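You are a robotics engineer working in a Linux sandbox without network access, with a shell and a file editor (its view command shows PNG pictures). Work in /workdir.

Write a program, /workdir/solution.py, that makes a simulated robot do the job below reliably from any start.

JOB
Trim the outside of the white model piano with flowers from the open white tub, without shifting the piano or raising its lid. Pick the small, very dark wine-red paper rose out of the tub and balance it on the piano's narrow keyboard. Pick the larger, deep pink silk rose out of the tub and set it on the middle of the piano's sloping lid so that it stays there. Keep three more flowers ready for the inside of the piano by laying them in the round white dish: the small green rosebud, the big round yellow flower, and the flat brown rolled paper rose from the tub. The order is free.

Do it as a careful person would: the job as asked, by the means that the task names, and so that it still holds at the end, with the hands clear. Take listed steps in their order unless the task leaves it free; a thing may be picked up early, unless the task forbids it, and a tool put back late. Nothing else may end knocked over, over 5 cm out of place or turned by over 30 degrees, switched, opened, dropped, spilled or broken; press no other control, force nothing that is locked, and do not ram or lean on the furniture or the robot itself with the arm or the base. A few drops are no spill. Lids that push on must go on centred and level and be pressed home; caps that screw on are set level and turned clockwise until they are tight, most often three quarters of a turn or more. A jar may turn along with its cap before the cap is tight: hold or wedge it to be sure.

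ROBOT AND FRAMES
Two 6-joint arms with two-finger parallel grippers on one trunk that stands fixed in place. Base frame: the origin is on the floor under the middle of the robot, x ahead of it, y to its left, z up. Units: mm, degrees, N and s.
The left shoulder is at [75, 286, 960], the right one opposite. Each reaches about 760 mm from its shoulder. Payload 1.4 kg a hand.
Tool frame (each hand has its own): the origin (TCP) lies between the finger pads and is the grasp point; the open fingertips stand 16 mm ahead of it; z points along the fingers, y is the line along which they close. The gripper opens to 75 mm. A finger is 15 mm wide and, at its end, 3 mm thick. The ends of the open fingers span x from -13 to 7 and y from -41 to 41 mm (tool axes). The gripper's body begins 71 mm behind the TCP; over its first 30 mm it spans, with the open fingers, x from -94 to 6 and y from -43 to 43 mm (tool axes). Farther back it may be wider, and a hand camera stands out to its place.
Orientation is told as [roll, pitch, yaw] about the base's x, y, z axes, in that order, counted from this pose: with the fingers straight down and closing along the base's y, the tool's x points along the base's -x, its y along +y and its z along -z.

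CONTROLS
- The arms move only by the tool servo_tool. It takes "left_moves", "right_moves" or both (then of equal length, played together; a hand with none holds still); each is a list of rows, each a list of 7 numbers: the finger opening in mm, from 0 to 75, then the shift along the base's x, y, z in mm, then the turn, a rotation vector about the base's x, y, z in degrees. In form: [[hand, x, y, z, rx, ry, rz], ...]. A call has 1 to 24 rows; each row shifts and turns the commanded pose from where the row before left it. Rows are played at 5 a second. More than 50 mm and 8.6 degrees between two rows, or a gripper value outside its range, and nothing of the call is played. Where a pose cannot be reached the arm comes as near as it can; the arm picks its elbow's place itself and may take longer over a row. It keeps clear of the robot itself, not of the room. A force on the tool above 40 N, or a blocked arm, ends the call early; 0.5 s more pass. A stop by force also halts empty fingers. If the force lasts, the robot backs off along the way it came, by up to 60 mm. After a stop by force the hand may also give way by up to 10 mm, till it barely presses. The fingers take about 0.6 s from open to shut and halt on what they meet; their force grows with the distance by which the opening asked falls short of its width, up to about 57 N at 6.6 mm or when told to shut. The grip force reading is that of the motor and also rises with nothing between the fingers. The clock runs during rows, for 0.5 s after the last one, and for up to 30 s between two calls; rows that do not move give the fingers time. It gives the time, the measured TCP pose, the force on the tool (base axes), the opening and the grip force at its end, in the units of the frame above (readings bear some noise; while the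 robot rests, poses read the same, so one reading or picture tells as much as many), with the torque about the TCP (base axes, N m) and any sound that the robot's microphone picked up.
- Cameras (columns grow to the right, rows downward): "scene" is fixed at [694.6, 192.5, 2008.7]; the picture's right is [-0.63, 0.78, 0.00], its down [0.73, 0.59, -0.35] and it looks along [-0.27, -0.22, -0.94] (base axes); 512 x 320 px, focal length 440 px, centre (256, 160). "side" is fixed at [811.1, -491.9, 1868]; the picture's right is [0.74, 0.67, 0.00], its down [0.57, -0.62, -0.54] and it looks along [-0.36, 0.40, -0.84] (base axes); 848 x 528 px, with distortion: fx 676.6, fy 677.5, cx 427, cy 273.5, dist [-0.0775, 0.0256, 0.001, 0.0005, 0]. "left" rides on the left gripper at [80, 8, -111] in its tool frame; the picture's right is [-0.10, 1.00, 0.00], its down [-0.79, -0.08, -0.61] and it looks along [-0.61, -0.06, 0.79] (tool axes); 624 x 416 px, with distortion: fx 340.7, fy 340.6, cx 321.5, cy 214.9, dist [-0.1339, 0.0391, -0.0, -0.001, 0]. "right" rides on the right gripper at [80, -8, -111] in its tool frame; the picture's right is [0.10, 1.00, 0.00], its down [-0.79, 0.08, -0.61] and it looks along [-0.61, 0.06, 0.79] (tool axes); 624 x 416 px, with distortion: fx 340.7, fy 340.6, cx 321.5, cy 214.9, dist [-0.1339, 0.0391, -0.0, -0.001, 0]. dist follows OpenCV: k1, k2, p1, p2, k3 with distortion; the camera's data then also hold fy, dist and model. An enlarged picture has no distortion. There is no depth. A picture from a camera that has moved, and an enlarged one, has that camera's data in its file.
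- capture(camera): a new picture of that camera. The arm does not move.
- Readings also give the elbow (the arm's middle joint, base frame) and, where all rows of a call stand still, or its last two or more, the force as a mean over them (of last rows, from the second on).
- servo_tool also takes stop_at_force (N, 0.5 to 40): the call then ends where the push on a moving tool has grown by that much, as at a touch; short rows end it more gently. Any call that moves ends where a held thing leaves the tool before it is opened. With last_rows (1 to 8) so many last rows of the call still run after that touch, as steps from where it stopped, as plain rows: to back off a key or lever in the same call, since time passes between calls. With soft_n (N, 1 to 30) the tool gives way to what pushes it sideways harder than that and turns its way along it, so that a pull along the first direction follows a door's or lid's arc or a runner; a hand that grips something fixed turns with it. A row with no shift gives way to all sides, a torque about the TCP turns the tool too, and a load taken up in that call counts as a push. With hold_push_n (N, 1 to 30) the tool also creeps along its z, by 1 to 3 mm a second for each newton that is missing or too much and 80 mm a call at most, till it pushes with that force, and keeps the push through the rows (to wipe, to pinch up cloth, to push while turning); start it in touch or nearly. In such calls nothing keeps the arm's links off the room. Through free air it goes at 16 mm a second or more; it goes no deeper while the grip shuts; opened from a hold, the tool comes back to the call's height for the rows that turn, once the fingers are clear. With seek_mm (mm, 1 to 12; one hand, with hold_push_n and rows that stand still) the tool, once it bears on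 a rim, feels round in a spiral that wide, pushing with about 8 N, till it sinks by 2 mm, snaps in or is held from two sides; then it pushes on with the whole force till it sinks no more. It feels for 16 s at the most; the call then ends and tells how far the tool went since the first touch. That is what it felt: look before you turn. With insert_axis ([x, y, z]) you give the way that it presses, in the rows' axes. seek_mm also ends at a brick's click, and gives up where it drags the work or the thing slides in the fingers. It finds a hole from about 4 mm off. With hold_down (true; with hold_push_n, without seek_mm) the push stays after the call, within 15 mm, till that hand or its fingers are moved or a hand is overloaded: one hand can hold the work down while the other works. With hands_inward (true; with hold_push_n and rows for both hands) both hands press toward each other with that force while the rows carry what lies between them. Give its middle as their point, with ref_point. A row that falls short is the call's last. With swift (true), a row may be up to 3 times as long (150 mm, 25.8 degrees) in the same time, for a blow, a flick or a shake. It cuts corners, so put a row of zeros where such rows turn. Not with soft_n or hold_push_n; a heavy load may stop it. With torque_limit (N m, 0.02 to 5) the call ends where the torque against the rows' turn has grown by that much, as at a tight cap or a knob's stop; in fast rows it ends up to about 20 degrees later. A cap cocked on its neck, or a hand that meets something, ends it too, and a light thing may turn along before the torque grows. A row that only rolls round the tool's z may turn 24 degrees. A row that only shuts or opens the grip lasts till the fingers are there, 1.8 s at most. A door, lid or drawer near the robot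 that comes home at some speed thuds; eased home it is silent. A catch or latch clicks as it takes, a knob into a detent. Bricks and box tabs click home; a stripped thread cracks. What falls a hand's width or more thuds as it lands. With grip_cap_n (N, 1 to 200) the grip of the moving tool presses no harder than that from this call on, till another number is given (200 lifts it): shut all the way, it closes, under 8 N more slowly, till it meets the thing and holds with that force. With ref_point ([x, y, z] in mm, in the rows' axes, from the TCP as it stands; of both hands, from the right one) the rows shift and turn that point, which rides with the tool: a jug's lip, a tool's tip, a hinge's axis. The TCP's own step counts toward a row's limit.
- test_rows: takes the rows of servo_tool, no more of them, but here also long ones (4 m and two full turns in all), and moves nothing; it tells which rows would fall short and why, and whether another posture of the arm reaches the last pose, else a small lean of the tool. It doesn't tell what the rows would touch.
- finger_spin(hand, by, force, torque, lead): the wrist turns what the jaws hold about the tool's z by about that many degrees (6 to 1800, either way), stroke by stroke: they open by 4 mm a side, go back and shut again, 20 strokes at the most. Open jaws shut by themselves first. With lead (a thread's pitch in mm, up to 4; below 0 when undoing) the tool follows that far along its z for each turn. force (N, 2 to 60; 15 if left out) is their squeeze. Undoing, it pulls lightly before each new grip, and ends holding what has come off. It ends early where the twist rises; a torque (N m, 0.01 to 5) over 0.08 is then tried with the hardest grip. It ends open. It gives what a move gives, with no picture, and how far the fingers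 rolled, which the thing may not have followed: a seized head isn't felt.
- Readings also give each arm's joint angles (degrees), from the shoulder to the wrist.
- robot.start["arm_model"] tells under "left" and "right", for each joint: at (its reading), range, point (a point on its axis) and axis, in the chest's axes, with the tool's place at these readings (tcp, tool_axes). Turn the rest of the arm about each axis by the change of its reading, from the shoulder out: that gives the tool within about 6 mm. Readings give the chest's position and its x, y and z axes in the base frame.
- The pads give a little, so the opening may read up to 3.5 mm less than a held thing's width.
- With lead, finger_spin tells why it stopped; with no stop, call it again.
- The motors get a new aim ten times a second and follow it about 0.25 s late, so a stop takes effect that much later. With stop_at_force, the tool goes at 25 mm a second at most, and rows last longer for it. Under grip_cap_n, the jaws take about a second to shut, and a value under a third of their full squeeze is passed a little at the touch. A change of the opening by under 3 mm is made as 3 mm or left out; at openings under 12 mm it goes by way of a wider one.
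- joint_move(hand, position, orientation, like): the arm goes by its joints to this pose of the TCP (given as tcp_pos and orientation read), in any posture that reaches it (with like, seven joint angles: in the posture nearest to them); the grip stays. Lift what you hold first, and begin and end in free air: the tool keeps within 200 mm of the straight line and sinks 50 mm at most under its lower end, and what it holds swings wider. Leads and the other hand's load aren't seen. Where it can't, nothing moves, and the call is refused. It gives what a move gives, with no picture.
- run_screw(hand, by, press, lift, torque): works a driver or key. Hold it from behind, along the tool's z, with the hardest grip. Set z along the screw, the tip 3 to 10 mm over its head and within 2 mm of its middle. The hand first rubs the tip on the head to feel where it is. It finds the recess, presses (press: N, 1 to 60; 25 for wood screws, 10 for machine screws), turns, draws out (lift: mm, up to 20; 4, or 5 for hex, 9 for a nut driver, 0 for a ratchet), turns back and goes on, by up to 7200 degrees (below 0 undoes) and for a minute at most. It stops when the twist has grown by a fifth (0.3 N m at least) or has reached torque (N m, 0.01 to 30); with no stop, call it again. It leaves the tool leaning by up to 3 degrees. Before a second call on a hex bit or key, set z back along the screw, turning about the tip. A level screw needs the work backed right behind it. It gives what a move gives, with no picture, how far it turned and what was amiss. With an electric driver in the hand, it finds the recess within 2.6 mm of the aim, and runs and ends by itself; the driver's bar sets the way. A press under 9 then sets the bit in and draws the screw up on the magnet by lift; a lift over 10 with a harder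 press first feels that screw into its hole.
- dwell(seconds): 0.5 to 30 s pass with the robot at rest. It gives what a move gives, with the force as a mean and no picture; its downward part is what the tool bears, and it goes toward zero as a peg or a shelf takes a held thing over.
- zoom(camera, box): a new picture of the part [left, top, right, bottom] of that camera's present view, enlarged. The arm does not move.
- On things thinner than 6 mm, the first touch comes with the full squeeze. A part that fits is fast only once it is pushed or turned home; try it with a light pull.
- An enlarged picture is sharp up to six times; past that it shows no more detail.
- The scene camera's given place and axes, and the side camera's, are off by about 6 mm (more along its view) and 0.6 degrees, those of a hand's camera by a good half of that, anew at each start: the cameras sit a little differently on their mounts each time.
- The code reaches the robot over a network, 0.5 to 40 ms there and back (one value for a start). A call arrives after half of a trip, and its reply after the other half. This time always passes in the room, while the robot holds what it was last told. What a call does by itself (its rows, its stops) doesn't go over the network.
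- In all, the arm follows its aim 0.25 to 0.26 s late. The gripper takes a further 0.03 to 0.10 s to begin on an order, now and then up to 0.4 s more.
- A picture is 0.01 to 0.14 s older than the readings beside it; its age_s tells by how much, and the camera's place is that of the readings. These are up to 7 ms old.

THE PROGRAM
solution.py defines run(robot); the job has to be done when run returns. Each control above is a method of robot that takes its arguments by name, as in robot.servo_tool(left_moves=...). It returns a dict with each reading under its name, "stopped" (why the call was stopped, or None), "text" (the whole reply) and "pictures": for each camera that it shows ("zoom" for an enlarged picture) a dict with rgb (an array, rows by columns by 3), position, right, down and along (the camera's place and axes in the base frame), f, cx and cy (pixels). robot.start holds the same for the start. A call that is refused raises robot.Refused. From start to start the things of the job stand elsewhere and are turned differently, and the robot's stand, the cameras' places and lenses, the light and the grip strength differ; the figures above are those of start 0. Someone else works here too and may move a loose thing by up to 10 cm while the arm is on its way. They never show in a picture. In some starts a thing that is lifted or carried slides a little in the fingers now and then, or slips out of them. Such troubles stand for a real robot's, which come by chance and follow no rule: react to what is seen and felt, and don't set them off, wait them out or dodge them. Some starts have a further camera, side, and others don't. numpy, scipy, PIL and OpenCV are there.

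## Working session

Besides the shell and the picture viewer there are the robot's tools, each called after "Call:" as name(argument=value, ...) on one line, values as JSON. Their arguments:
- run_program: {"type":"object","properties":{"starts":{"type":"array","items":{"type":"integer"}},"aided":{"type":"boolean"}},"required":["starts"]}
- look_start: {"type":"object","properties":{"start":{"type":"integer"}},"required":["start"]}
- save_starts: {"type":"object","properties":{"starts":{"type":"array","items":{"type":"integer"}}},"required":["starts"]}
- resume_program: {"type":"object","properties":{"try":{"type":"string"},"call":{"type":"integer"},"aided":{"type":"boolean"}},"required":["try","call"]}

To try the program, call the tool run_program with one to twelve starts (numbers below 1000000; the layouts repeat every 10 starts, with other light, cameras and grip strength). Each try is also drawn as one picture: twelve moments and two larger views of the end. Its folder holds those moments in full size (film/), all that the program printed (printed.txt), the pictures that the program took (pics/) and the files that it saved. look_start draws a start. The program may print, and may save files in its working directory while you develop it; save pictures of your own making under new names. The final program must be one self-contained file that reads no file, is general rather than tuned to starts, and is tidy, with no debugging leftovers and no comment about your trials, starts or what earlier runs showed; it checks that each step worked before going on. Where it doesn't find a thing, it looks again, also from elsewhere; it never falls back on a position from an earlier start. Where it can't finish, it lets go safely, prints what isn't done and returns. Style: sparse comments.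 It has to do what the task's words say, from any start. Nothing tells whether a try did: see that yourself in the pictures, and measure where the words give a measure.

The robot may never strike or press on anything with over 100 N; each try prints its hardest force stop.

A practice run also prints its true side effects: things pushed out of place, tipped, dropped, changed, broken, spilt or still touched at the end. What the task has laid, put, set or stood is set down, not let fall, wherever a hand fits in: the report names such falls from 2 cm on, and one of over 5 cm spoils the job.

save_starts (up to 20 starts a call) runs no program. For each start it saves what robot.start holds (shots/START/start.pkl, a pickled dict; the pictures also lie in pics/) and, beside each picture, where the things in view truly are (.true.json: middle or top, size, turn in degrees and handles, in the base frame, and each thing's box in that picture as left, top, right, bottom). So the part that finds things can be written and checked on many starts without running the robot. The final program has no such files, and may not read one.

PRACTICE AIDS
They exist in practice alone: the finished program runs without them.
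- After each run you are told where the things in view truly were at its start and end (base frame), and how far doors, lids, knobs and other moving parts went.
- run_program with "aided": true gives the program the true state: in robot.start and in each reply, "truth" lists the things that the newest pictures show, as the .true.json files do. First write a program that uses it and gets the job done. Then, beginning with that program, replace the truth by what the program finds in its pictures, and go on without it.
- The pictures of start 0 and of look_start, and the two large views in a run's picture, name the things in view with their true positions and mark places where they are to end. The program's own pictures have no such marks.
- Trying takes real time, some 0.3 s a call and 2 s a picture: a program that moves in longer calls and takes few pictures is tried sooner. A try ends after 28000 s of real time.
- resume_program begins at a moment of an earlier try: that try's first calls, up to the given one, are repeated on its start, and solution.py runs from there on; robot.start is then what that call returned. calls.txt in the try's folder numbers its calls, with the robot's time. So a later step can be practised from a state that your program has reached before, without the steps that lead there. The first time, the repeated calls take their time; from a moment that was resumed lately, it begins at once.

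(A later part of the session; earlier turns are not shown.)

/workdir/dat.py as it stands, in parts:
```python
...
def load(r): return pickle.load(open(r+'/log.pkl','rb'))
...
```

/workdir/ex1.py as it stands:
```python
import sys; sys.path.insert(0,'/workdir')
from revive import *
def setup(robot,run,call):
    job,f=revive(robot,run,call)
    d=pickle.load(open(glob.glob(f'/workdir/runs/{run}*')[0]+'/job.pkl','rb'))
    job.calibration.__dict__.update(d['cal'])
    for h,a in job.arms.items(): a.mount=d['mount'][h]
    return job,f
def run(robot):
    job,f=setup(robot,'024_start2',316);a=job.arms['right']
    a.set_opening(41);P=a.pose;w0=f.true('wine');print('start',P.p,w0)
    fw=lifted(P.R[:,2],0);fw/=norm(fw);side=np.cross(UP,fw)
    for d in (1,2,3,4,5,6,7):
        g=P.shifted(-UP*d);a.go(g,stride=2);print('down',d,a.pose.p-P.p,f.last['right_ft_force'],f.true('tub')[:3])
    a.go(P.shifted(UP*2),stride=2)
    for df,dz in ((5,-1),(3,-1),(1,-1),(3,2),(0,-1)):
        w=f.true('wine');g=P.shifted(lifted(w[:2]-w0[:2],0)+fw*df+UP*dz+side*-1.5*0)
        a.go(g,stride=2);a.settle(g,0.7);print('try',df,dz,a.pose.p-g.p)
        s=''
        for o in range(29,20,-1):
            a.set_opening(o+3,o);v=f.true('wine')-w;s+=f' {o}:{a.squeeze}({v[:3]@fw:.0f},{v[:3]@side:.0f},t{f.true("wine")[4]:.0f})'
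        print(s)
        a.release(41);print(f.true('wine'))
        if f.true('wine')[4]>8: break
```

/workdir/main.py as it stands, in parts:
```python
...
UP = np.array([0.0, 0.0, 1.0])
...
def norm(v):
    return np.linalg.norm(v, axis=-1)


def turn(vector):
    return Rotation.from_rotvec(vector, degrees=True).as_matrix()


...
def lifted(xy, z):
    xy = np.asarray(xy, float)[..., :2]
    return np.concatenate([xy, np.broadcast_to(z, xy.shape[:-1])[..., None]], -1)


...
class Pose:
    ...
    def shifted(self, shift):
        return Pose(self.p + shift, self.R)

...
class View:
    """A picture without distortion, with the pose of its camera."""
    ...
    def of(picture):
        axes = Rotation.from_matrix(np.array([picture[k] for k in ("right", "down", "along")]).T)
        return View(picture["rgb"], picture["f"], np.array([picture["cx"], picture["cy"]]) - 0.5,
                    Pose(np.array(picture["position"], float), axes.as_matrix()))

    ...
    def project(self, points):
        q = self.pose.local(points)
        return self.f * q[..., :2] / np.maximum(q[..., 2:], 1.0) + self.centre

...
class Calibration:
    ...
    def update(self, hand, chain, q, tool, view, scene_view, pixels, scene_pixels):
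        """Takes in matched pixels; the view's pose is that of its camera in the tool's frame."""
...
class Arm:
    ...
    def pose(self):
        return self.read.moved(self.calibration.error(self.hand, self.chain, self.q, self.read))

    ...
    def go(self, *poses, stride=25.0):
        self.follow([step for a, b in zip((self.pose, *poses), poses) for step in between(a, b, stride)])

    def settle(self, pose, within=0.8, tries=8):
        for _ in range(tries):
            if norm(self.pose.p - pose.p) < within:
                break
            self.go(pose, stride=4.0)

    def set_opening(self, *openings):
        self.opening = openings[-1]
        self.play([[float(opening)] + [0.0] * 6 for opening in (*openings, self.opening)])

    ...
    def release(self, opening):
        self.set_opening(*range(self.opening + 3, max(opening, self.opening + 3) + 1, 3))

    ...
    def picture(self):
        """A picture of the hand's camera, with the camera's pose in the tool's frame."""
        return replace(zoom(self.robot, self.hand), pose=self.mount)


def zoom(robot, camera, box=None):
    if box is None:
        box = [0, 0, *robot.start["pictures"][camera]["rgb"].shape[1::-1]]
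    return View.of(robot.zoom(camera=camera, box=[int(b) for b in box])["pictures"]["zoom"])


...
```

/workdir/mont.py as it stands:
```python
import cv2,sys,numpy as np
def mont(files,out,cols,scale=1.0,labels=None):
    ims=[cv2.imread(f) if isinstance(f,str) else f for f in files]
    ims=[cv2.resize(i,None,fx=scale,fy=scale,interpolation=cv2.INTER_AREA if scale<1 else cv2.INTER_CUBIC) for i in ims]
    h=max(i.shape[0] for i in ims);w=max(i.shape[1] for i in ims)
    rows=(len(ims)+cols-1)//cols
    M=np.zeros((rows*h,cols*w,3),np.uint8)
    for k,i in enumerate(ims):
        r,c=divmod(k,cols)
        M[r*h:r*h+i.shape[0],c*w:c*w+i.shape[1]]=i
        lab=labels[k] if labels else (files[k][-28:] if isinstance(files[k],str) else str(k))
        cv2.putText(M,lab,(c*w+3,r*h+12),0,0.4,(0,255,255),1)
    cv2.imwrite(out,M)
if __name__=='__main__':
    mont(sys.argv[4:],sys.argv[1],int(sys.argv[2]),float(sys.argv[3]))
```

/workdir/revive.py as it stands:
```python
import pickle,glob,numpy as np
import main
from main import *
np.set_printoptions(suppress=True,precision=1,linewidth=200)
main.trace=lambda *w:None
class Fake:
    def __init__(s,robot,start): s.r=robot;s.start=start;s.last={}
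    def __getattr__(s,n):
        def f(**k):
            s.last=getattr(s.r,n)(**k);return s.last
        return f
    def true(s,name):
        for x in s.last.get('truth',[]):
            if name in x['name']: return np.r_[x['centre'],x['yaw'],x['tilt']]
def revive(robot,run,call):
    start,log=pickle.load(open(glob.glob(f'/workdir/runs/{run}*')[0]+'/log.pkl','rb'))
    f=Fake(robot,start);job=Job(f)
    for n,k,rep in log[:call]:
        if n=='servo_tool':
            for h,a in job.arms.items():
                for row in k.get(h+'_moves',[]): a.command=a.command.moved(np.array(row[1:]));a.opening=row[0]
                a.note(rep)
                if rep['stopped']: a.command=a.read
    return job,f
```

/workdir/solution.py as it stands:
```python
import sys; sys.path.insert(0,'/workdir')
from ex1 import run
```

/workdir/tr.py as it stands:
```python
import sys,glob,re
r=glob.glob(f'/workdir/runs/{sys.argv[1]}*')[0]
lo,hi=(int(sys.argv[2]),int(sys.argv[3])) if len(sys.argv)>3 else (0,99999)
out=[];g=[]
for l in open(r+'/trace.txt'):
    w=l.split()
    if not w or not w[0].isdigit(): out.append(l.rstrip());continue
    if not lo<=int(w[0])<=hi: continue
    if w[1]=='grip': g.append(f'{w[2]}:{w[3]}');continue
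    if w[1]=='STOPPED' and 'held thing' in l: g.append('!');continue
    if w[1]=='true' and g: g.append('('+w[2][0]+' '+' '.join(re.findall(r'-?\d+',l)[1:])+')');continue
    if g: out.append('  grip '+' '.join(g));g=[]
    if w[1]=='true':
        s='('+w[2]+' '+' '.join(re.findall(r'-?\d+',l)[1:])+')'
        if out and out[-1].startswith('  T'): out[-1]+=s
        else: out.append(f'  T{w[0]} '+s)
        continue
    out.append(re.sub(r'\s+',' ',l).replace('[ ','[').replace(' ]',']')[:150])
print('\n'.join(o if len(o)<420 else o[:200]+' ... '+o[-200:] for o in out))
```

Call:
resume_program(try="024_start2", call=316, aided=true)

```text
start 2: the program ran to its end; ended at 517 s after 87 calls; force stops 0; side effects: spare flower broken; picture: runs/025_start2/film.png
truly, at the start (base frame, mm): wine-red paper rose middle [584.0, -74.0, 775.0], turned -90.0 degrees; piano keyboard top [483.0, 47.0, 821.0], turned -60.0 degrees; pink silk rose middle [510.0, -100.0, 778.0], turned -90.0 degrees; piano lid top top [591.0, 135.0, 873.0], turned -60.0 degrees; green rosebud middle [385.0, -13.0, 773.0], turned 98.0 degrees; trinket dish middle [334.0, -121.0, 772.0], turned -122.0 degrees; yellow ranunculus middle [355.0, 51.0, 775.0], turned 101.0 degrees; rolled paper rose middle [584.0, -127.0, 771.0], turned -90.0 degrees; tall support block middle [520.0, 68.0, 853.0], turned -60.0 degrees; black tub lid middle [380.0, 260.0, 762.0], turned -90.0 degrees; piano lid middle [564.0, 113.0, 873.0], turned to 11.9 degrees (shut 12.0, open 96.0); flower tub middle [530.0, -100.0, 789.0], turned -90.0 degrees; model piano middle [570.0, 100.0, 808.0], turned -60.0 degrees; tall support block middle [625.0, 129.0, 853.0], turned -60.0 degrees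; glass mixing mat middle [613.0, 318.0, 762.0], turned -90.0 degrees
truly, at the end (base frame, mm): wine-red paper rose middle [583.0, -65.0, 775.0], turned -95.0 degrees; piano keyboard top [483.0, 47.0, 821.0], turned -60.0 degrees; pink silk rose middle [584.0, 135.0, 887.0], turned -106.0 degrees; piano lid top top [592.0, 135.0, 873.0], turned -60.0 degrees; green rosebud middle [313.0, -117.0, 781.0], turned 34.0 degrees; trinket dish middle [333.0, -122.0, 772.0], turned -122.0 degrees; yellow ranunculus middle [346.0, -114.0, 783.0], turned 55.0 degrees; rolled paper rose middle [330.0, -141.0, 776.0], turned -96.0 degrees; flower tub middle [531.0, -99.0, 789.0], turned -90.0 degrees; tall support block middle [520.0, 68.0, 853.0], turned -60.0 degrees; model piano middle [570.0, 100.0, 808.0], turned -60.0 degrees; piano lid middle [564.0, 113.0, 873.0], turned to 11.9 degrees (shut 12.0, open 96.0); tall support block middle [626.0, 129.0, 853.0], turned -60.0 degrees; large wooden heart middle [759.0, 90.0, 761.0], turned -85.0 degrees; art brush middle [820.0, -56.0, 765.0], turned 0.0 degrees; art brush middle [820.0, -28.0, 765.0], turned 0.0 degrees
truly, parts that move: piano lid turns from 12 (shut) to 96 (open) degrees: 11.9 at the start, 11.9 to 11.9 on the way, 11.9 at the end
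start [571.8 -79.5 784.3] [584. -74. 775. -90.   0.]
down 1 [ 1.1  0.  -0.3] [-1.7, -0.5, 2.1] [ 530. -100.  789.]
down 2 [-0.4 -0.2 -3.2] [-3.9, -1.6, 0.6] [ 530. -100.  789.]
down 3 [ 0.5  1.1 -2.3] [5.4, 0.6, -1.3] [ 530. -100.  789.]
down 4 [ 1.7  0.6 -3.4] [3.7, 1.4, 1.6] [531. -99. 789.]
down 5 [ 0.8  1.1 -3.5] [-4.5, -2.2, 0.3] [531. -99. 789.]
down 6 [ 0.7  0.1 -3.6] [-5.2, -1.8, 1.7] [531. -99. 789.]
down 7 [ 0.6  0.8 -4. ] [0.1, 0.1, 3.0] [531. -99. 789.]
try 5 -1 [0.3 1.2 0.7]
 29:0.1(1,-1,t0) 28:0.1(1,1,t0) 27:0.0(2,1,t0) 26:0.0(2,1,t0) 25:0.5(2,0,t0) 24:1.9(4,0,t0) 23:2.4(4,0,t1) 22:2.6(4,0,t1) 21:2.6(4,0,t0)
[586. -69. 775. -94.   0.]
try 3 -1 [-0.3 -0.6 -0. ]
 29:0.0(0,0,t0) 28:0.2(0,0,t0) 27:0.0(-1,1,t0) 26:0.7(0,1,t1) 25:1.5(1,2,t1) 24:1.8(2,1,t0) 23:1.1(2,1,t0) 22:2.2(2,1,t0) 21:3.1(2,1,t0)
[586. -67. 775. -94.   0.]
try 1 -1 [ 0.2  0.3 -0.3]
 29:0.0(0,0,t0) 28:0.0(0,0,t0) 27:0.1(0,0,t0) 26:0.0(0,0,t0) 25:0.5(0,0,t0) 24:1.2(0,0,t0) 23:0.0(-1,1,t2) 22:0.5(0,0,t1) 21:1.3(0,0,t0)
[585. -67. 775. -94.   1.]
try 3 2 [ 0.3  0.1 -0.5]
 29:0.1(0,0,t1) 28:0.1(0,0,t1) 27:0.1(0,0,t1) 26:0.1(0,0,t1) 25:0.1(0,0,t1) 24:0.5(1,1,t0) 23:0.5(1,1,t1) 22:0.1(0,1,t5) 21:0.7(1,1,t4)
[584. -66. 775. -94.   2.]
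try 0 -1 [0.1 0.4 0.4]
 29:0.0(0,0,t2) 28:0.1(0,0,t2) 27:0.2(0,0,t2) 26:0.0(0,0,t2) 25:0.1(0,0,t2) 24:0.1(0,1,t2) 23:0.1(0,1,t1) 22:0.8(0,1,t1) 21:0.8(0,1,t1)
[583. -65. 775. -95.   2.]
```

```bash
cd /workdir && echo "def run(robot):
    robot.dwell(seconds=0.5)" > solution.py; python tr.py 024_start2 | head -75 | cut -c1-330
```

```text
32 mount [77.8 -6. -110.5] 
45 mount [79.8 9.2 -106.9] 
45 PLAN pink silk rose left (40, 0) 58 bite 6.0 10.9 7.7 [579.4 131.4 875.8] 
50 pick 65 off [0.9 0.4 1.1] miss [-0.1 0.2 -0.] 
50 check tub 0.5 0.61 [0.5 -1.5 0.] 
53 pick 35 off [1.1 0.2 -0.2] miss [0. 0. 0.] 
61 pick 14 off [-0.6 0.3 -2.7] miss [0. 0. 0.] 
71 pick 0 off [-1.2 0.4 -3.4] miss [0. 0. 0.] 
  grip 46:0.1 45:0.1 44:0.1 ! 43:0.6 ! 42:2.6 ! 41:1.0 ! 40:1.5 ! 39:1.6 ! 38:1.7 ! 37:2.1
89 @ pink true-est [6.9 1.8 -2.7] tilt 0 held [0.9 0. 10.6] 37 
  T90 (pink 511 -101 930 -90 8)
91 @ pink true-est [7.3 1.1 -3.4] tilt 8 shift [0. 0. 0.] 1.0 drop 0.0 blob [1.1 0.6 0.8] 1.3 N 1.9 
  T92 (pink 582 136 922 -106 11)
93 @ pink true-est [5.9 0.3 -2.8] tilt 11 shift [0. 0. 0.] 0.78 drop 0.0 blob [1.1 0.3 0.7] 1.3 N 2.1 
93 check piano 0.45 0.72 [3.7 -5.2 0.] 
  T94 (pink 582 135 920 -106 11)
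94 place 35.0 off [-1.4 -0.2 -2.4] 
95 @ pink true-est [5.6 0.7 -3.2] tilt 11 shift [0. 0. 0.] 0.8 drop 0.0 blob [1.1 0.3 0.7] 1.3 N 2.1 
  T96 (pink 582 135 899 -106 11)(pink 582 134 902 -106 11)
97 place 15 off [-0.8 -0.1 0.6] 
98 @ pink true-est [5.3 0.4 -3.5] tilt 11 shift [0. 0. 0.] 0.73 drop 0.0 blob [0.6 0.1 0.4] 0.8 N 2.5 
  T99 (pink 584 136 894 -106 11)
99 place 5 off [0.3 0.3 1.] 
100 @ pink true-est [5.8 1.6 -2.5] tilt 11 shift [0. 0. 0.] 0.74 drop 0.0 blob [0.7 0.1 0.5] 0.8 N 1.6 
  T101 (pink 583 134 887 -106 12)(pink 584 135 887 -106 11)(pink 585 135 888 -106 11)
103 place 0 off [0.5 -0.1 0.4] 
  T104 (pink 584 135 887 -106 12)
106 left at [-0.4 0.4 -1.5] 
117 PLAN rolled paper rose right (10, -6) 40 bite 1.0 9.6 9.8 [322.3 -143. 770.7] 
124 pick 55 off [-5.9 -3.9 -2.6] miss [0. 0. 0.] 
124 check tub 0.48 0.79 [-0.9 -3.4 0.] 
126 PRINT the right arm cannot reach [575. -132. 823.] 
138 PLAN rolled paper rose right (15, -6) 39 bite 1.0 9.9 9.8 [322.3 -143. 770.7] 
143 pick 55 off [2.8 -0.5 -2.2] miss [0. 0. 0.] 
143 check tub 0.45 0.81 [-0.2 -3.4 0.] 
153 pick 35 off [0.5 -0.4 -3.] miss [0. 0. 0.] 
158 pick 14 off [1. 0.4 -0.2] miss [0. 0. 0.] 
162 pick 0 off [0.4 0.1 0.5] miss [0. 0. 0.] 
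  grip 25:0.1 24:0.1 (r 585 -127 771 -89 0) 23:0.0 22:2.9
168 @ rolled true-est [6.9 3. -2.3] tilt 0 held [0.4 0. 13.5] 22 
  T169 (rolled 571 -132 829 -89 4)
170 @ rolled true-est [-7.1 -2. -20.5] tilt 4 shift [0. 0. 0.] 1.0 drop 0.0 blob [-0.7 0.7 -0.5] -1.1 N 2.6 
  T171 (rolled 331 -142 810 -96 0)
172 @ rolled true-est [8.5 3.2 -2.3] tilt 0 shift [0. 0. 0.] 0.8 drop 0.0 blob [-0.2 0.6 -0.1] -0.2 N 3.5 
172 check dish 0.65 1.0 [-0. -0.2 0.] 
  T173 (rolled 331 -140 809 -96 0)
173 place 35.0 off [0.7 -0.2 -1.3] 
174 @ rolled true-est [7.9 3.4 -2.6] tilt 0 shift [0. 0. 0.] 0.78 drop 0.0 blob [-0.2 0.6 -0.1] -0.2 N 2.8 
  T175 (rolled 331 -139 793 -96 0)(rolled 331 -139 792 -96 1)(rolled 332 -140 792 -96 1)(rolled 330 -141 790 -96 0)(rolled 332 -137 792 -96 1)(rolled 330 -140 790 -96 1)
180 place 15 off [-0.4 -0.4 -1.2] 
181 @ rolled true-est [8.4 3. -2.1] tilt 1 shift [0.3 -0. 0.2] 0.71 drop 0.5 blob [0.1 0.5 0.] 0.2 N 3.3 
  T182 (rolled 330 -140 782 -96 0)
182 place 5 off [-0.5 -0.4 0.8] 
183 @ rolled true-est [8.6 3.1 -2.3] tilt 0 shift [0.3 -0. 0.2] 0.67 drop 0.5 blob [0.4 0.4 0.2] 0.6 N 3.0 
  T184 (rolled 331 -140 776 -96 0)
184 place 0 off [-0. 0.2 0.3] 
  T185 (dish 334 -122 772 -123 0)
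187 left at [-0. 0.2 0.1] 
199 PLAN green rosebud right (0, 0) 40 bite 6.0 4.3 12.0 [304.5 -116.5 770.7] 
203 pick 35 off [1.8 -1.6 0.7] miss [1.4 -0.7 0.7] 
205 pick 35 off [0.7 -0.2 -1.3] miss [1.3 -0.8 0.7] 
208 pick 14 off [1. 0.7 -0.4] miss [1.2 -0.9 0.8] 
210 pick 0 off [0.5 0.1 0.7] miss [1.2 -1. 0.8] 
  grip 28:0.5 27:1.0 26:0.2 ! 25:2.5
216 @ green true-est [7.3 1. -2.7] tilt 0 held [-3.4 0. 7.] 25 
  T217 (green 384 -14 800 98 0)
218 @ green true-est [7.6 0.6 -2.7] tilt 0 shift [0. 0. 0.] 1.0 drop 0.0 blob [0. 1.7 -0.1] -0.2 N 2.6 
  T219 (green 315 -116 819 33 0)
220 @ green true-est [8.6 2. -2.2] tilt 0 shift [0. 0.4 0.] 0.44 drop 0.0 blob [1.5 -0.5 1.1] 3.2 N 2.7 
220 check dish 0.59 1.0 [0. -0.4 0.] 
  T221 (green 315 -115 820 33 1)
221 place 35.0 off [0.5 0.3 1.3] 
222 @ green true-est [8.4 2.1 -2.8] tilt 1 shift [0. 0.4 0.] 0.42 drop 0.0 blob [1.6 -0.5 1.1] 3.4 N 2.2 
  T223 (green 314 -116 800 32 1)
223 place 15 off [-0.8 0.4 0.2] Exception ignored on flushing sys.stdout:
BrokenPipeError: [Errno 32] Broken pipe
```

Call:
resume_program(try="024_start2", call=316, aided=true)

```text
start 2: the program ran to its end; ended at 406 s after 1 calls; force stops 0; side effects: none; picture: runs/026_start2/film.png
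truly, at the start (base frame, mm): wine-red paper rose middle [584.0, -74.0, 775.0], turned -90.0 degrees; piano keyboard top [483.0, 47.0, 821.0], turned -60.0 degrees; pink silk rose middle [510.0, -100.0, 778.0], turned -90.0 degrees; piano lid top top [591.0, 135.0, 873.0], turned -60.0 degrees; green rosebud middle [385.0, -13.0, 773.0], turned 98.0 degrees; trinket dish middle [334.0, -121.0, 772.0], turned -122.0 degrees; yellow ranunculus middle [355.0, 51.0, 775.0], turned 101.0 degrees; rolled paper rose middle [584.0, -127.0, 771.0], turned -90.0 degrees; tall support block middle [520.0, 68.0, 853.0], turned -60.0 degrees; black tub lid middle [380.0, 260.0, 762.0], turned -90.0 degrees; piano lid middle [564.0, 113.0, 873.0], turned to 11.9 degrees (shut 12.0, open 96.0); flower tub middle [530.0, -100.0, 789.0], turned -90.0 degrees; model piano middle [570.0, 100.0, 808.0], turned -60.0 degrees; tall support block middle [625.0, 129.0, 853.0], turned -60.0 degrees; glass mixing mat middle [613.0, 318.0, 762.0], turned -90.0 degrees
truly, at the end (base frame, mm): piano keyboard top [483.0, 47.0, 821.0], turned -60.0 degrees; pink silk rose middle [584.0, 135.0, 887.0], turned -106.0 degrees; piano lid top top [592.0, 135.0, 873.0], turned -60.0 degrees; green rosebud middle [313.0, -117.0, 781.0], turned 34.0 degrees; trinket dish middle [333.0, -122.0, 772.0], turned -122.0 degrees; yellow ranunculus middle [346.0, -114.0, 783.0], turned 55.0 degrees; rolled paper rose middle [330.0, -141.0, 776.0], turned -96.0 degrees; flower tub middle [530.0, -100.0, 789.0], turned -90.0 degrees; tall support block middle [520.0, 68.0, 853.0], turned -60.0 degrees; model piano middle [570.0, 100.0, 808.0], turned -60.0 degrees; piano lid middle [564.0, 113.0, 873.0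], turned to 11.9 degrees (shut 12.0, open 96.0); tall support block middle [626.0, 129.0, 853.0], turned -60.0 degrees; large wooden heart middle [759.0, 90.0, 761.0], turned -85.0 degrees; art brush middle [820.0, -56.0, 765.0], turned 0.0 degrees; art brush middle [820.0, -28.0, 765.0], turned 0.0 degrees; art brush middle [820.0, 0.0, 765.0], turned 0.0 degrees
truly, parts that move: piano lid turns from 12 (shut) to 96 (open) degrees: 11.9 at the start, 11.9 to 11.9 on the way, 11.9 at the end
```

```bash
cd /workdir && ls runs/025_start2 && python - <<'E'
import pickle,collections,re
for r in ('024_start2','024_start0'):
    st,log=pickle.load(open(f'runs/{r}/log.pkl','rb'))
    c=collections.Counter(k for n,_,rep in log for k in rep);print(dict(c))
    s=collections.Counter(str(rep.get('stopped')) for n,_,rep in log);print(s)
    print(collections.Counter(str(x['size']) for n,_,rep in log for x in rep.get('truth',[]) if 'wine' in x['name']))
print(log[305][2]['text'][:1500])
E
for r in 018 019 020 021 022 023; do echo == $r; head -c 900 runs/${r}_start2/printed.txt; done
```

```text
calls.txt
film
film.png
printed.txt
solution.py
{'stopped': 397, 'text': 397, 'clock': 243, 'left_tcp_pos': 243, 'left_orientation': 243, 'left_ft_force': 243, 'left_mean force': 233, 'left_moment': 243, 'left_opening': 243, 'left_gripper_force': 243, 'left_joint angles': 243, 'left_elbow': 243, 'right_tcp_pos': 243, 'right_orientation': 243, 'right_ft_force': 243, 'right_mean force': 233, 'right_moment': 243, 'right_opening': 243, 'right_gripper_force': 243, 'right_joint angles': 243, 'right_elbow': 243, "right joints allow a turn about the tool's z of": 183, 'chest position': 243, 'chest axes': 243, 'truth': 397, 'pictures': 397, "left joints allow a turn about the tool's z of": 60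, 'taken': 8, '4.27 times; it has an f, cx and cy of its own': 16, '0.88 times; it has an f, cx and cy of its own': 67, 'stopped in row 3 (left hand)': 6, 'stopped in row 2 (left hand)': 1, '2.96 times; it has an f, cx and cy of its own': 63, 'stopped in row 3 (right hand)': 12}
Counter({'None': 378, 'stopped in row 3 (right hand): the held thing left the tool; the commanded pose is now the measured one': 12, 'stopped in row 3 (left hand): the held thing left the tool; the commanded pose is now the measured one': 6, 'stopped in row 2 (left hand): the held thing left the tool; the commanded pose is now the measured one': 1})
Counter({'[27.0, 33.0, 23.0]': 397})
{'stopped': 344, 'text': 344, 'clock': 223, 'left_tcp_pos': 223, 'left_orientation': 223, 'left_ft_force': 223, 'left_mean force': 214, 'left_moment': 223, 'left_opening': 223, 'left_gripper_force': 223, 'left_joint angles': 223, 'left_elbow': 223, 'right_tcp_pos': 223, 'right_orientation': 223, 'right_ft_force': 223, 'right_mean force': 214, 'right_moment': 223, 'right_opening': 223, 'right_gripper_force': 223, 'right_joint angles': 223, 'right_elbow': 223, "right joints allow a turn about the tool's z of": 200, 'chest position': 223, 'chest axes': 223, 'truth': 344, 'pictures': 344, "left joints allow a turn about the tool's z of": 23, 'taken': 7, '4.44 times; it has an f, cx and cy of its own': 14, '0.88 times; it has an f, cx and cy of its own': 58, '3.08 times; it has an f, cx and cy of its own': 42, 'stopped in row 3 (right hand)': 17, 'stopped in row 2 (right hand)': 2, 'heard': 1}
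Counter({'None': 325, 'stopped in row 3 (right hand): the held thing left the tool; the commanded pose is now the measured one': 17, 'stopped in row 2 (right hand): the held thing left the tool; the commanded pose is now the measured one': 2})
Counter({'[27.0, 33.0, 23.0]': 344})
clock: 410.8
left_tcp_pos: [224.3, 440.9, 997.9]
left_orientation: [0.7, 2.8, 32.0]
left_ft_force: [0.3, -0.1, 0.1]
left_mean force: [-0.14, 0.11, 0.03]
left_moment: [-0.01, -0.01, 0.0]
left_opening: 55.0
left_gripper_force: 0.2
left_joint angles: [-38.5, -0.2, 0.0, 101.3, 81.6, 91.0, -6.5]
left_elbow: [75.1, 311.9, 1223.9]
right_tcp_pos: [584.6, -77.3, 779.8]
right_orientation: [1.4, -39.0, 50.9]
right_ft_force: [0.5, -0.2, -0.5]
right_mean force: [-0.05, 0.2, 0.09]
right_moment: [-0.01, 0.0, -0.03]
right_opening: 21.8
right_gripper_force: 1.1
right_joint angles: [18.9, 56.8, 0.0, 71.9, 17.4, 69.2, -26.1]
right_elbow: [287.8, -221.9, 1104.9]
right joints allow a turn about the tool's z of: [150.0, -90.0]
chest position: [0.2, -0.0, 960.1]
chest axes: [[1.0, 0.0, 0.0], [0.0, 1.0, 0.0], [0.0, 0.0, 1.0]]
stopped in row 3 (right hand): the held thing left the tool; the commanded pose is now the measured one
== 018
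0 {'grip_cap_n': 2} 403.8 22.8 1.0 [([581.0, -75.0, 775.0], -72.0, 6)]
0  404.5 22.1 1.2 [([581.0, -75.0, 775.0], -72.0, 6)]
0  405.2 22.1 1.7 [([581.0, -75.0, 775.0], -72.0, 6)]
0  406.6 22.1 1.4 [([580.0, -76.0, 810.0], -73.0, 6)]
0  411.1 22.1 1.5 [([580.0, -76.0, 811.0], -72.0, 6)]
== 019
(22.1, 3.2, -73.0, 7) [(21.8, 1.6), (21.8, 1.9), (21.8, 1.9)] | open 34 33.7
(23.4, 2.7, -69.0, 0) [(23.1, 0.9), (23.1, 1.7), (23.1, 1.8)] | open 33.5 33.0
(23.8, 9.0, -69.0, 0) [(22.4, 1.8), (22.4, 2.0), (22.4, 2.1)] | open 33 33.3
(23.4, 4.7, -69.0, 0) [(22.8, 1.9), (22.8, 1.4), (22.8, 1.7)] | open 32.5 32.7
(23.1, 6.2, -69.0, 0) [(22.1, 1.9), (22.1, 1.6), (22.1, 1.9)] | open 32 32.3
(20.5, 5.4, -70.0, 0) [(20.1, 3.1), (20.1, 3.1), (20.1, 3.7)] | open 31.5 31.0
(24.1, 0.5, -68.0, 0) [(18.8, 3.9), (19.1, 3.8), (19.1, 4.1)] | open 31 31.0
(22.1, 9.0, -68.0, 0) [(20.5, 1.9), (20.5, 2.3), (20.5, 2.5)] | open 30.5 30.4
(18.8, 3.6, -69.0, 0) [(18.8, 4.1), (18.8, 4.3), (18.8, 3.6)] | open 30 30.0
(23.1, 0.5, -68.0, 0) [(23.1, 0.3), (23.1, 1.1), (23.1, 0.8)] | open 29.5 29.0
(23.1, 0.0, -68.0, 0) [(23.1, 0.6), (23.1, 0.7), (23.1, 1.2)] | open 29 29.0
(21.4, 1.2, -68.0, 0) [(21.4, 1.9), (21.4, == 020
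200 [(1, 0.0, 1.0, 1.0), (2, 0.0, -0.9, -0.9), (2.5, 0.0, -0.4, -0.4), (3, 0.0, 0.1, 0.1), (3.5, 0.0, -0.4, -0.4), (4, 0.0, 0.1, 0.1), (4.5, 0.0, 0.6, 0.6), (5, 0.0, 0.1, 0.1), (5.5, 0.0, 0.6, 0.6), (6, 0.0, 0.1, 0.1), (7, 0.0, 0.1, 0.1), (8, 0.0, 0.1, 0.1), (10, 0.0, 0.1, 0.1), (13, 0.0, 0.2, 0.2)]
1 [(1, 0.0, -1.9, -1.9), (2, 0.0, 1.0, -0.9), (2.5, 0.0, -1.8, -1.8), (3, 0.0, -1.3, -1.3), (3.5, 0.0, -0.8, -0.8), (4, 0.0, -0.3, -0.3), (4.5, 0.0, 0.2, 0.2), (5, 0.0, -2.2, 0.7), (5.5, 0.4, -1.1, -1.1), (6, 0.4, -0.6, -0.6), (7, 0.4, 0.4, 0.4), (8, 0.4, -1.5, -1.5), (10, 0.4, 0.5, 0.5), (13, 0.4, 0.5, 0.5)]
[0.4, 0.4, 0.4, 0.4, 0.4, 0.4, 0.5, 0.5, 0.5, 0.5]
[0.4, 0.4, 0.4, 0.1, 0.1, 0.1, 0.1, 0.1, 0.2, -0.2]
== 021
dwell 403.2 [577.4, -67.9, 790.6] [-2.8, -37.8, 27.3]
dwell 413.7 [577.5, -67.8, 791.4] [-2.8, -37.9, 27.4]
dwell 434.3 [577.8, -66.7, 792.3] [-2.9, -38.0, 27.5]
left 435.2 [577.8, -66.6, 792.3] [-2.9, -38.0, 27.5]
left 435.9 [577.8, -66.6, 792.3] [-2.9, -38.0, 27.5]
left 436.7 [577.8, -66.6, 792.4] [-2.9, -38.0, 27.5]
right0 437.4 [577.8, -66.6, 792.4] [-2.9, -38.0, 27.5]
left 438.1 [577.8, -66.6, 792.4] [-2.9, -38.0, 27.5]
left 438.9 [577.8, -66.5, 792.5] [-2.9, -38.0, 27.5]
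left 439.6 [577.8, -66.5, 792.5] [-2.9, -38.0, 27.5]
right0 440.3 [577.9, -66.5, 792.5] [-2.9, -38.0, 27.5]
right.02 441.1 [577.9, -66.5, 792.5] [-2.9, -38.0, 27.5]
right.02 441.8 [577.9, -66.5, 792.6] [-2.9, -38.0, 27.5]
== 022
the left arm was stopped: stopped in row 3 (left hand): the held thing left the tool; the commanded pose is now the measured one
the left arm was stopped: stopped in row 3 (left hand): the held thing left the tool; the commanded pose is now the measured one
the left arm was stopped: stopped in row 3 (left hand): the held thing left the tool; the commanded pose is now the measured one
the right arm was stopped: stopped in row 3 (right hand): the held thing left the tool; the commanded pose is now the measured one
the right arm was stopped: stopped in row 3 (right hand): the held thing left the tool; the commanded pose is now the measured one
the right arm was stopped: stopped in row 3 (right hand): the held thing left the tool; the commanded pose is now the measured one
the right arm was stopped: stopped in row 3 (right hand): the held thing left the tool; the commanded pose is now the me== 023
X-1 Y-22 z17 yaw-116 tilt3
7 0 [ 0.1  0.4 -0.4] X-1 Y-14 z16 yaw-116 tilt4 3.0
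7 -1.5 [0.3 0.2 0. ] X-1 Y-14 z16 yaw-117 tilt4 2.5
7 -3 [-0.3 -0.5  0.3] X-1 Y-16 z14 yaw-116 tilt4 2.4
7 -4.5 [0.4 0.2 0.4] X-1 Y-14 z13 yaw-116 tilt5 2.6
7 -6 [0.8 0.  1. ] X-1 Y-14 z14 yaw-113 tilt10 2.5
27 X0 Y-14 z13 yaw-116 tilt2
30 X0 Y-14 z12 yaw-119 tilt4
open X0 Y-14 z12 yaw-120 tilt5
True 25 X2 Y-14 z12 yaw-121 tilt5
3.5 0 [-0.1 -0.9 -0.1] X1 Y-18 z20 yaw-120 tilt5 1.1
3.5 -1.5 [-0.2 -1.  -0.7] X1 Y-18 z17 yaw-121 tilt5 1.6
3.5 -3 [ 0.1  0.4 -0.1] X1 Y-17 z18 yaw-121 tilt5 1.1
3.5 -4.5 [0.9 0.1 0.4] X1 Y-17 z16 yaw-121 tilt4 1.6
3.5 -6 [ 0.3 -0.   0.4] X1 Y-18 z15 yaw-121 tilt4 1.7
27 X0 Y-16 z13 yaw-120 tilt7
30 X0 Y-16 z13 yaw-120 tilt7
open X0 Y-16 z13 yaw-120 tilt7
True 23 X1 Y-15 z13 yaw-121 tilt6
```

```bash
cd /workdir && cat > ex1.py <<'E'
import sys,os; sys.path.insert(0,'/workdir')
from revive import *
def setup(robot,run,call):
    job,f=revive(robot,run,call)
    d=pickle.load(open(glob.glob(f'/workdir/runs/{run}*')[0]+'/job.pkl','rb'))
    job.calibration.__dict__.update(d['cal'])
    for h,a in job.arms.items(): a.mount=d['mount'][h]
    return job,f
def variant():
    L=open('/workdir/variants.txt').read().strip().split('\n');open('/workdir/variants.txt','w').write('\n'.join(L[1:]));print('VARIANT',L[0]);return eval(L[0])
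def snap(robot,name,p):
    for c in('side','scene'):
        if c in S['pictures']:
            v=View.of(S['pictures'][c]);u=v.project(p);h=45 if c=='side' else 28
            z=zoom(robot,c,[u[0]-h*1.6,u[1]-h,u[0]+h*1.6,u[1]+h]);cv2.imwrite(f'/workdir/v/{name}_{c}.png',z.rgb[...,::-1])
def run(robot):
    global S
    V=variant()
    job,f=setup(robot,'024_start2',316);a=job.arms['right'];S=f.start
    a.set_opening(41);P=a.pose;w0=f.true('wine')
    mid=P([-1.3,0,11]);R=turn([0,0,V.get('yaw',0)])@P.R@turn([0,V.get('tilt',0),0]);P=Pose(mid-R@[-1.3,0,11],R)
    fw=lifted(P.R[:,2],0);fw/=norm(fw);side=np.cross(UP,fw)
    g=P.shifted(fw*V['f']+UP*V['z']+side*V.get('s',0))
    if V.get('yaw') or V.get('tilt'): a.go(a.pose.shifted(UP*30),g.shifted(UP*30),stride=8);a.go(g.shifted(UP*6),stride=6)
    a.go(g,stride=2);a.settle(g,0.7);print('off',a.pose.p-g.p,'tilt',np.degrees(np.arccos(-g.R[2,2])).round(),'yaw',np.degrees(np.arctan2(fw[1],fw[0])).round(),f.true('wine'))
    if V.get('snap'): snap(robot,V['snap'],w0[:3]+UP*15)
    s='';p0=a.pose.p
    for o in V['o']:
        a.set_opening(o);w=f.true('wine');v=w-w0;h=a.pose.p-p0;s+=f' {o}:{a.squeeze}({v[:3]@fw:.0f},{v[:3]@side:.0f},y{v[3]:.0f},t{w[4]:.0f}|{h@fw:.1f},{h[2]:.1f})'
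    print(s)
    a.go(a.pose.shifted(UP*20),stride=5);a.set_opening(a.opening);print(a.squeeze,f.true('wine'))
E
cat > variants.txt <<'E'
dict(f=3,z=-1,o=[32,29,26,23,23],snap='a')
dict(f=3,z=-1,yaw=-35,o=[32,29,26,23,23,20,20],snap='b')
E
echo "import sys; sys.path.insert(0,'/workdir')
from ex1 import run" > solution.py
```

```text
(no output)
```

Call:
resume_program(try="024_start2", call=316, aided=true)

```text
start 2: the program crashed; ended at 417 s after 10 calls; force stops 0; side effects: none; picture: runs/027_start2/film.png
truly, at the start (base frame, mm): wine-red paper rose middle [584.0, -74.0, 775.0], turned -90.0 degrees; piano keyboard top [483.0, 47.0, 821.0], turned -60.0 degrees; pink silk rose middle [510.0, -100.0, 778.0], turned -90.0 degrees; piano lid top top [591.0, 135.0, 873.0], turned -60.0 degrees; green rosebud middle [385.0, -13.0, 773.0], turned 98.0 degrees; trinket dish middle [334.0, -121.0, 772.0], turned -122.0 degrees; yellow ranunculus middle [355.0, 51.0, 775.0], turned 101.0 degrees; rolled paper rose middle [584.0, -127.0, 771.0], turned -90.0 degrees; tall support block middle [520.0, 68.0, 853.0], turned -60.0 degrees; black tub lid middle [380.0, 260.0, 762.0], turned -90.0 degrees; piano lid middle [564.0, 113.0, 873.0], turned to 11.9 degrees (shut 12.0, open 96.0); flower tub middle [530.0, -100.0, 789.0], turned -90.0 degrees; model piano middle [570.0, 100.0, 808.0], turned -60.0 degrees; tall support block middle [625.0, 129.0, 853.0], turned -60.0 degrees; glass mixing mat middle [613.0, 318.0, 762.0], turned -90.0 degrees
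truly, at the end (base frame, mm): piano keyboard top [483.0, 47.0, 821.0], turned -60.0 degrees; pink silk rose middle [584.0, 135.0, 887.0], turned -106.0 degrees; piano lid top top [592.0, 135.0, 873.0], turned -60.0 degrees; green rosebud middle [313.0, -117.0, 781.0], turned 34.0 degrees; trinket dish middle [333.0, -122.0, 772.0], turned -122.0 degrees; yellow ranunculus middle [346.0, -114.0, 783.0], turned 55.0 degrees; rolled paper rose middle [330.0, -141.0, 776.0], turned -96.0 degrees; flower tub middle [530.0, -100.0, 789.0], turned -90.0 degrees; tall support block middle [520.0, 68.0, 853.0], turned -60.0 degrees; model piano middle [570.0, 100.0, 808.0], turned -60.0 degrees; piano lid middle [564.0, 113.0, 873.0], turned to 11.9 degrees (shut 12.0, open 96.0); tall support block middle [626.0, 129.0, 853.0], turned -60.0 degrees; large wooden heart middle [759.0, 90.0, 761.0], turned -85.0 degrees; art brush middle [820.0, -56.0, 765.0], turned 0.0 degrees; art brush middle [820.0, -28.0, 765.0], turned 0.0 degrees; art brush middle [820.0, 0.0, 765.0], turned 0.0 degrees
truly, parts that move: piano lid turns from 12 (shut) to 96 (open) degrees: 11.9 at the start, 11.9 to 11.9 on the way, 11.9 at the end
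VARIANT dict(f=3,z=-1,o=[32,29,26,23,23],snap='a')
off [-0.7 -0.1 -1.6] tilt 40.0 yaw 54.0 None
Traceback (most recent call last):
  File "/workdir/ex1.py", line 26, in run
    if V.get('snap'): snap(robot,V['snap'],w0[:3]+UP*15)
                                           ~~^^^^
TypeError: 'NoneType' object is not subscriptable
```

Call:
resume_program(try="024_start2", call=316, aided=true)

```text
start 2: the program crashed; ended at 413 s after 4 calls; force stops 0; side effects: tub is still touched; picture: runs/028_start2/film.png
truly, at the start (base frame, mm): wine-red paper rose middle [584.0, -74.0, 775.0], turned -90.0 degrees; piano keyboard top [483.0, 47.0, 821.0], turned -60.0 degrees; pink silk rose middle [510.0, -100.0, 778.0], turned -90.0 degrees; piano lid top top [591.0, 135.0, 873.0], turned -60.0 degrees; green rosebud middle [385.0, -13.0, 773.0], turned 98.0 degrees; trinket dish middle [334.0, -121.0, 772.0], turned -122.0 degrees; yellow ranunculus middle [355.0, 51.0, 775.0], turned 101.0 degrees; rolled paper rose middle [584.0, -127.0, 771.0], turned -90.0 degrees; tall support block middle [520.0, 68.0, 853.0], turned -60.0 degrees; black tub lid middle [380.0, 260.0, 762.0], turned -90.0 degrees; piano lid middle [564.0, 113.0, 873.0], turned to 11.9 degrees (shut 12.0, open 96.0); flower tub middle [530.0, -100.0, 789.0], turned -90.0 degrees; model piano middle [570.0, 100.0, 808.0], turned -60.0 degrees; tall support block middle [625.0, 129.0, 853.0], turned -60.0 degrees; glass mixing mat middle [613.0, 318.0, 762.0], turned -90.0 degrees
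truly, at the end (base frame, mm): wine-red paper rose middle [583.0, -74.0, 775.0], turned -90.0 degrees; piano keyboard top [483.0, 47.0, 821.0], turned -60.0 degrees; pink silk rose middle [584.0, 135.0, 887.0], turned -106.0 degrees; piano lid top top [592.0, 135.0, 873.0], turned -60.0 degrees; green rosebud middle [313.0, -117.0, 781.0], turned 34.0 degrees; trinket dish middle [333.0, -122.0, 772.0], turned -122.0 degrees; yellow ranunculus middle [346.0, -114.0, 783.0], turned 55.0 degrees; rolled paper rose middle [330.0, -141.0, 776.0], turned -96.0 degrees; flower tub middle [529.0, -100.0, 789.0], turned -90.0 degrees; tall support block middle [520.0, 68.0, 853.0], turned -60.0 degrees; model piano middle [570.0, 100.0, 808.0], turned -60.0 degrees; piano lid middle [564.0, 113.0, 873.0], turned to 11.9 degrees (shut 12.0, open 96.0); tall support block middle [626.0, 129.0, 853.0], turned -60.0 degrees; large wooden heart middle [759.0, 90.0, 761.0], turned -85.0 degrees; art brush middle [820.0, -56.0, 765.0], turned 0.0 degrees; art brush middle [820.0, -28.0, 765.0], turned 0.0 degrees
truly, parts that move: piano lid turns from 12 (shut) to 96 (open) degrees: 11.9 at the start, 11.9 to 11.9 on the way, 11.9 at the end
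VARIANT dict(f=3,z=-1,yaw=-35,o=[32,29,26,23,23,20,20],snap='b')
off [ 0.1  0.1 -0.4] tilt 40.0 yaw 19.0 None
Traceback (most recent call last):
  File "/workdir/ex1.py", line 26, in run
    if V.get('snap'): snap(robot,V['snap'],w0[:3]+UP*15)
                                           ~~^^^^
TypeError: 'NoneType' object is not subscriptable
```

```bash
cd /workdir && python - <<'E'
s=open('ex1.py').read()
s=s.replace("a.set_opening(41);P=a.pose;w0=f.true('wine')","w0=np.array([584,-74,775,-90,0.]);snap(f,'c',w0[:3]+UP*15);a.set_opening(41);P=a.pose")
s=s.replace("snap(robot,V['snap']","snap(f,V['snap']")
s=s.replace("w=f.true('wine');v=w-w0","w=f.true('wine');w=w0*np.nan if w is None else w;v=w-w0")
s=s.replace("for c in('side','scene'):","for c in('scene','side'):")
open('ex1.py','w').write(s)
E
cat > variants.txt <<'E'
dict(f=3,z=-1,o=[32,29,26,23,23],snap='a')
E
python - <<'E'
import pickle
st,log=pickle.load(open('/workdir/runs/024_start2/log.pkl','rb'));print(st['pictures'].keys())
E
```

```text
dict_keys(['scene', 'right', 'left', 'side'])
```

Call:
resume_program(try="024_start2", call=316, aided=true)

```text
start 2: the program ran to its end; ended at 425 s after 21 calls; force stops 0; side effects: spare flower is still touched; picture: runs/029_start2/film.png
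truly, at the start (base frame, mm): wine-red paper rose middle [584.0, -74.0, 775.0], turned -90.0 degrees; piano keyboard top [483.0, 47.0, 821.0], turned -60.0 degrees; pink silk rose middle [510.0, -100.0, 778.0], turned -90.0 degrees; piano lid top top [591.0, 135.0, 873.0], turned -60.0 degrees; green rosebud middle [385.0, -13.0, 773.0], turned 98.0 degrees; trinket dish middle [334.0, -121.0, 772.0], turned -122.0 degrees; yellow ranunculus middle [355.0, 51.0, 775.0], turned 101.0 degrees; rolled paper rose middle [584.0, -127.0, 771.0], turned -90.0 degrees; tall support block middle [520.0, 68.0, 853.0], turned -60.0 degrees; black tub lid middle [380.0, 260.0, 762.0], turned -90.0 degrees; piano lid middle [564.0, 113.0, 873.0], turned to 11.9 degrees (shut 12.0, open 96.0); flower tub middle [530.0, -100.0, 789.0], turned -90.0 degrees; model piano middle [570.0, 100.0, 808.0], turned -60.0 degrees; tall support block middle [625.0, 129.0, 853.0], turned -60.0 degrees; glass mixing mat middle [613.0, 318.0, 762.0], turned -90.0 degrees
truly, at the end (base frame, mm): wine-red paper rose middle [583.0, -74.0, 791.0], turned -93.0 degrees; piano keyboard top [483.0, 47.0, 821.0], turned -60.0 degrees; pink silk rose middle [584.0, 135.0, 887.0], turned -106.0 degrees; piano lid top top [592.0, 135.0, 873.0], turned -60.0 degrees; green rosebud middle [313.0, -117.0, 781.0], turned 34.0 degrees; trinket dish middle [333.0, -122.0, 772.0], turned -122.0 degrees; yellow ranunculus middle [346.0, -114.0, 783.0], turned 55.0 degrees; rolled paper rose middle [330.0, -141.0, 776.0], turned -96.0 degrees; flower tub middle [530.0, -100.0, 789.0], turned -90.0 degrees; tall support block middle [520.0, 68.0, 853.0], turned -60.0 degrees; model piano middle [570.0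, 100.0, 808.0], turned -60.0 degrees; piano lid middle [564.0, 113.0, 873.0], turned to 11.9 degrees (shut 12.0, open 96.0); tall support block middle [626.0, 129.0, 853.0], turned -60.0 degrees; large wooden heart middle [759.0, 90.0, 761.0], turned -85.0 degrees; art brush middle [820.0, -56.0, 765.0], turned 0.0 degrees; art brush middle [820.0, -28.0, 765.0], turned 0.0 degrees
truly, parts that move: piano lid turns from 12 (shut) to 96 (open) degrees: 11.9 at the start, 11.9 to 11.9 on the way, 11.9 at the end
VARIANT dict(f=3,z=-1,o=[32,29,26,23,23],snap='a')
off [-0.1 -1.4 -1.2] tilt 40.0 yaw 54.0 None
 32:0.0(nan,nan,ynan,tnan|0.1,0.1) 29:0.0(nan,nan,ynan,tnan|0.5,-0.1) 26:0.8(nan,nan,ynan,tnan|0.2,0.2) 23:2.0(nan,nan,ynan,tnan|0.2,-0.1) 23:2.5(nan,nan,ynan,tnan|0.2,-0.1)
3.0 None
```

```bash
cd /workdir && python -c "
from mont import mont
mont(['v/c_scene.png','v/c_side.png','v/a_scene.png','v/a_side.png'],'v/a.png',2,.7,labels=['c scene','c side','a scene','a side'])"; cat runs/029_start2/calls.txt | head -30 | cut -c1-200
```

```text
1 4.0 s servo_tool
2 7.6 s servo_tool
3 7.6 s capture
4 7.7 s zoom
5 7.9 s zoom
6 8.1 s zoom
7 8.2 s zoom
8 8.3 s zoom
9 8.5 s zoom
10 8.6 s zoom
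11 8.8 s zoom
12 8.9 s zoom
13 9.1 s zoom
14 9.2 s zoom
15 9.4 s zoom
16 9.5 s zoom
17 9.6 s zoom
18 9.8 s zoom
19 9.9 s zoom
20 15.0 s servo_tool
21 15.1 s zoom
22 17.4 s servo_tool
23 17.5 s zoom
24 19.7 s servo_tool
25 19.7 s zoom
26 23.1 s servo_tool
27 23.1 s zoom
28 25.9 s servo_tool
29 25.9 s zoom
30 29.1 s servo_tool
```

View /workdir/v/a.png

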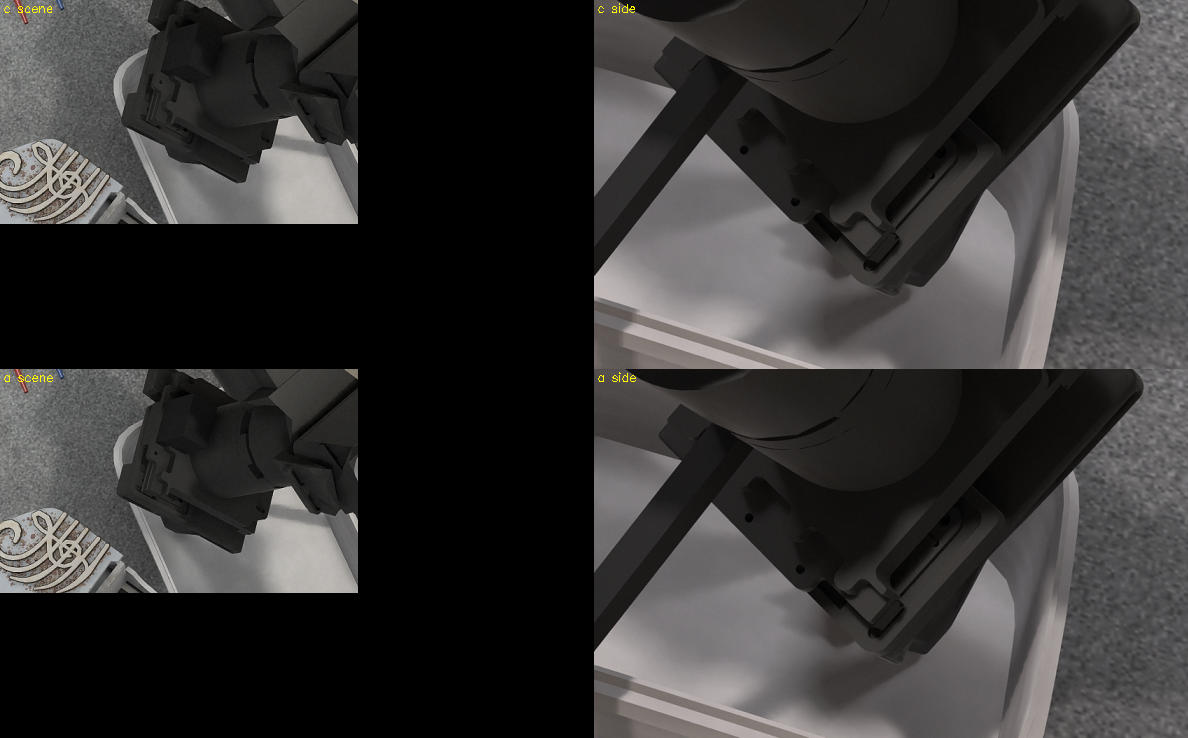

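```bash
cd /workdir && cat > ex2.py <<'E'
from ex1 import *
def run(robot):
    VS=variant()
    job,f=setup(robot,'024_start2',316);a=job.arms['right']
    w0=np.array([584,-74,775,-90,0.]);a.set_opening(41);P0=a.pose
    a.go(P0.shifted(UP*30),stride=8);a.picture()
    for df,dz,ds,dt in VS:
        w1=f.true('wine');P=P0.shifted(lifted(w1[:2]-w0[:2],0))
        mid=P([-1.3,0,11]);R=P.R@turn([0,dt,0]);P=Pose(mid-R@[-1.3,0,11],R)
        fw=lifted(P.R[:,2],0);fw/=norm(fw);side=np.cross(UP,fw)
        g=P.shifted(fw*df+UP*dz+side*ds)
        a.go(g.shifted(UP*6),stride=6);a.go(g,stride=2);a.settle(g,0.7);d=a.pose.p-P.p
        s=f'f{d@fw:.1f} z{d[2]:.1f} s{d@side:.1f} tilt{np.degrees(np.arccos(-g.R[2,2])):.0f}:';p0=a.pose.p
        for o in (32,29,26,23,20):
            a.set_opening(o);n=a.squeeze;a.set_opening(o);w=f.true('wine');v=w-w1
            if o<30: s+=f' {o}:{n}/{a.squeeze}({v[:3]@fw:.0f},{v[:3]@side:.0f},y{w[3]:.0f},t{w[4]:.0f})'
            if min(n,a.squeeze)>1.1: break
        g=a.pose;a.go(g.shifted(UP*10),stride=5);a.set_opening(a.opening);print(s,'up',a.squeeze,f.true('wine')[2:])
        a.go(g.shifted(UP*3),stride=3);a.go(g,stride=1.5);a.release(41);a.go(g.shifted(UP*8),stride=4)
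        if f.true('wine')[4]>8: print('tipped',f.true('wine'));break
E
cat > variants.txt <<'E'
[(3,0,0,0),(6,0,0,0),(3,0,3,0),(3,0,-3,0),(1.5,-1,0,0),(3,2,0,0)]
[(0,-1,0,0),(0,0,0,0),(0,1.5,0,0),(-2,0,0,0),(-2,2,0,0)]
E
echo "import sys; sys.path.insert(0,'/workdir')
from ex2 import run" > solution.py
```

```text
(no output)
```

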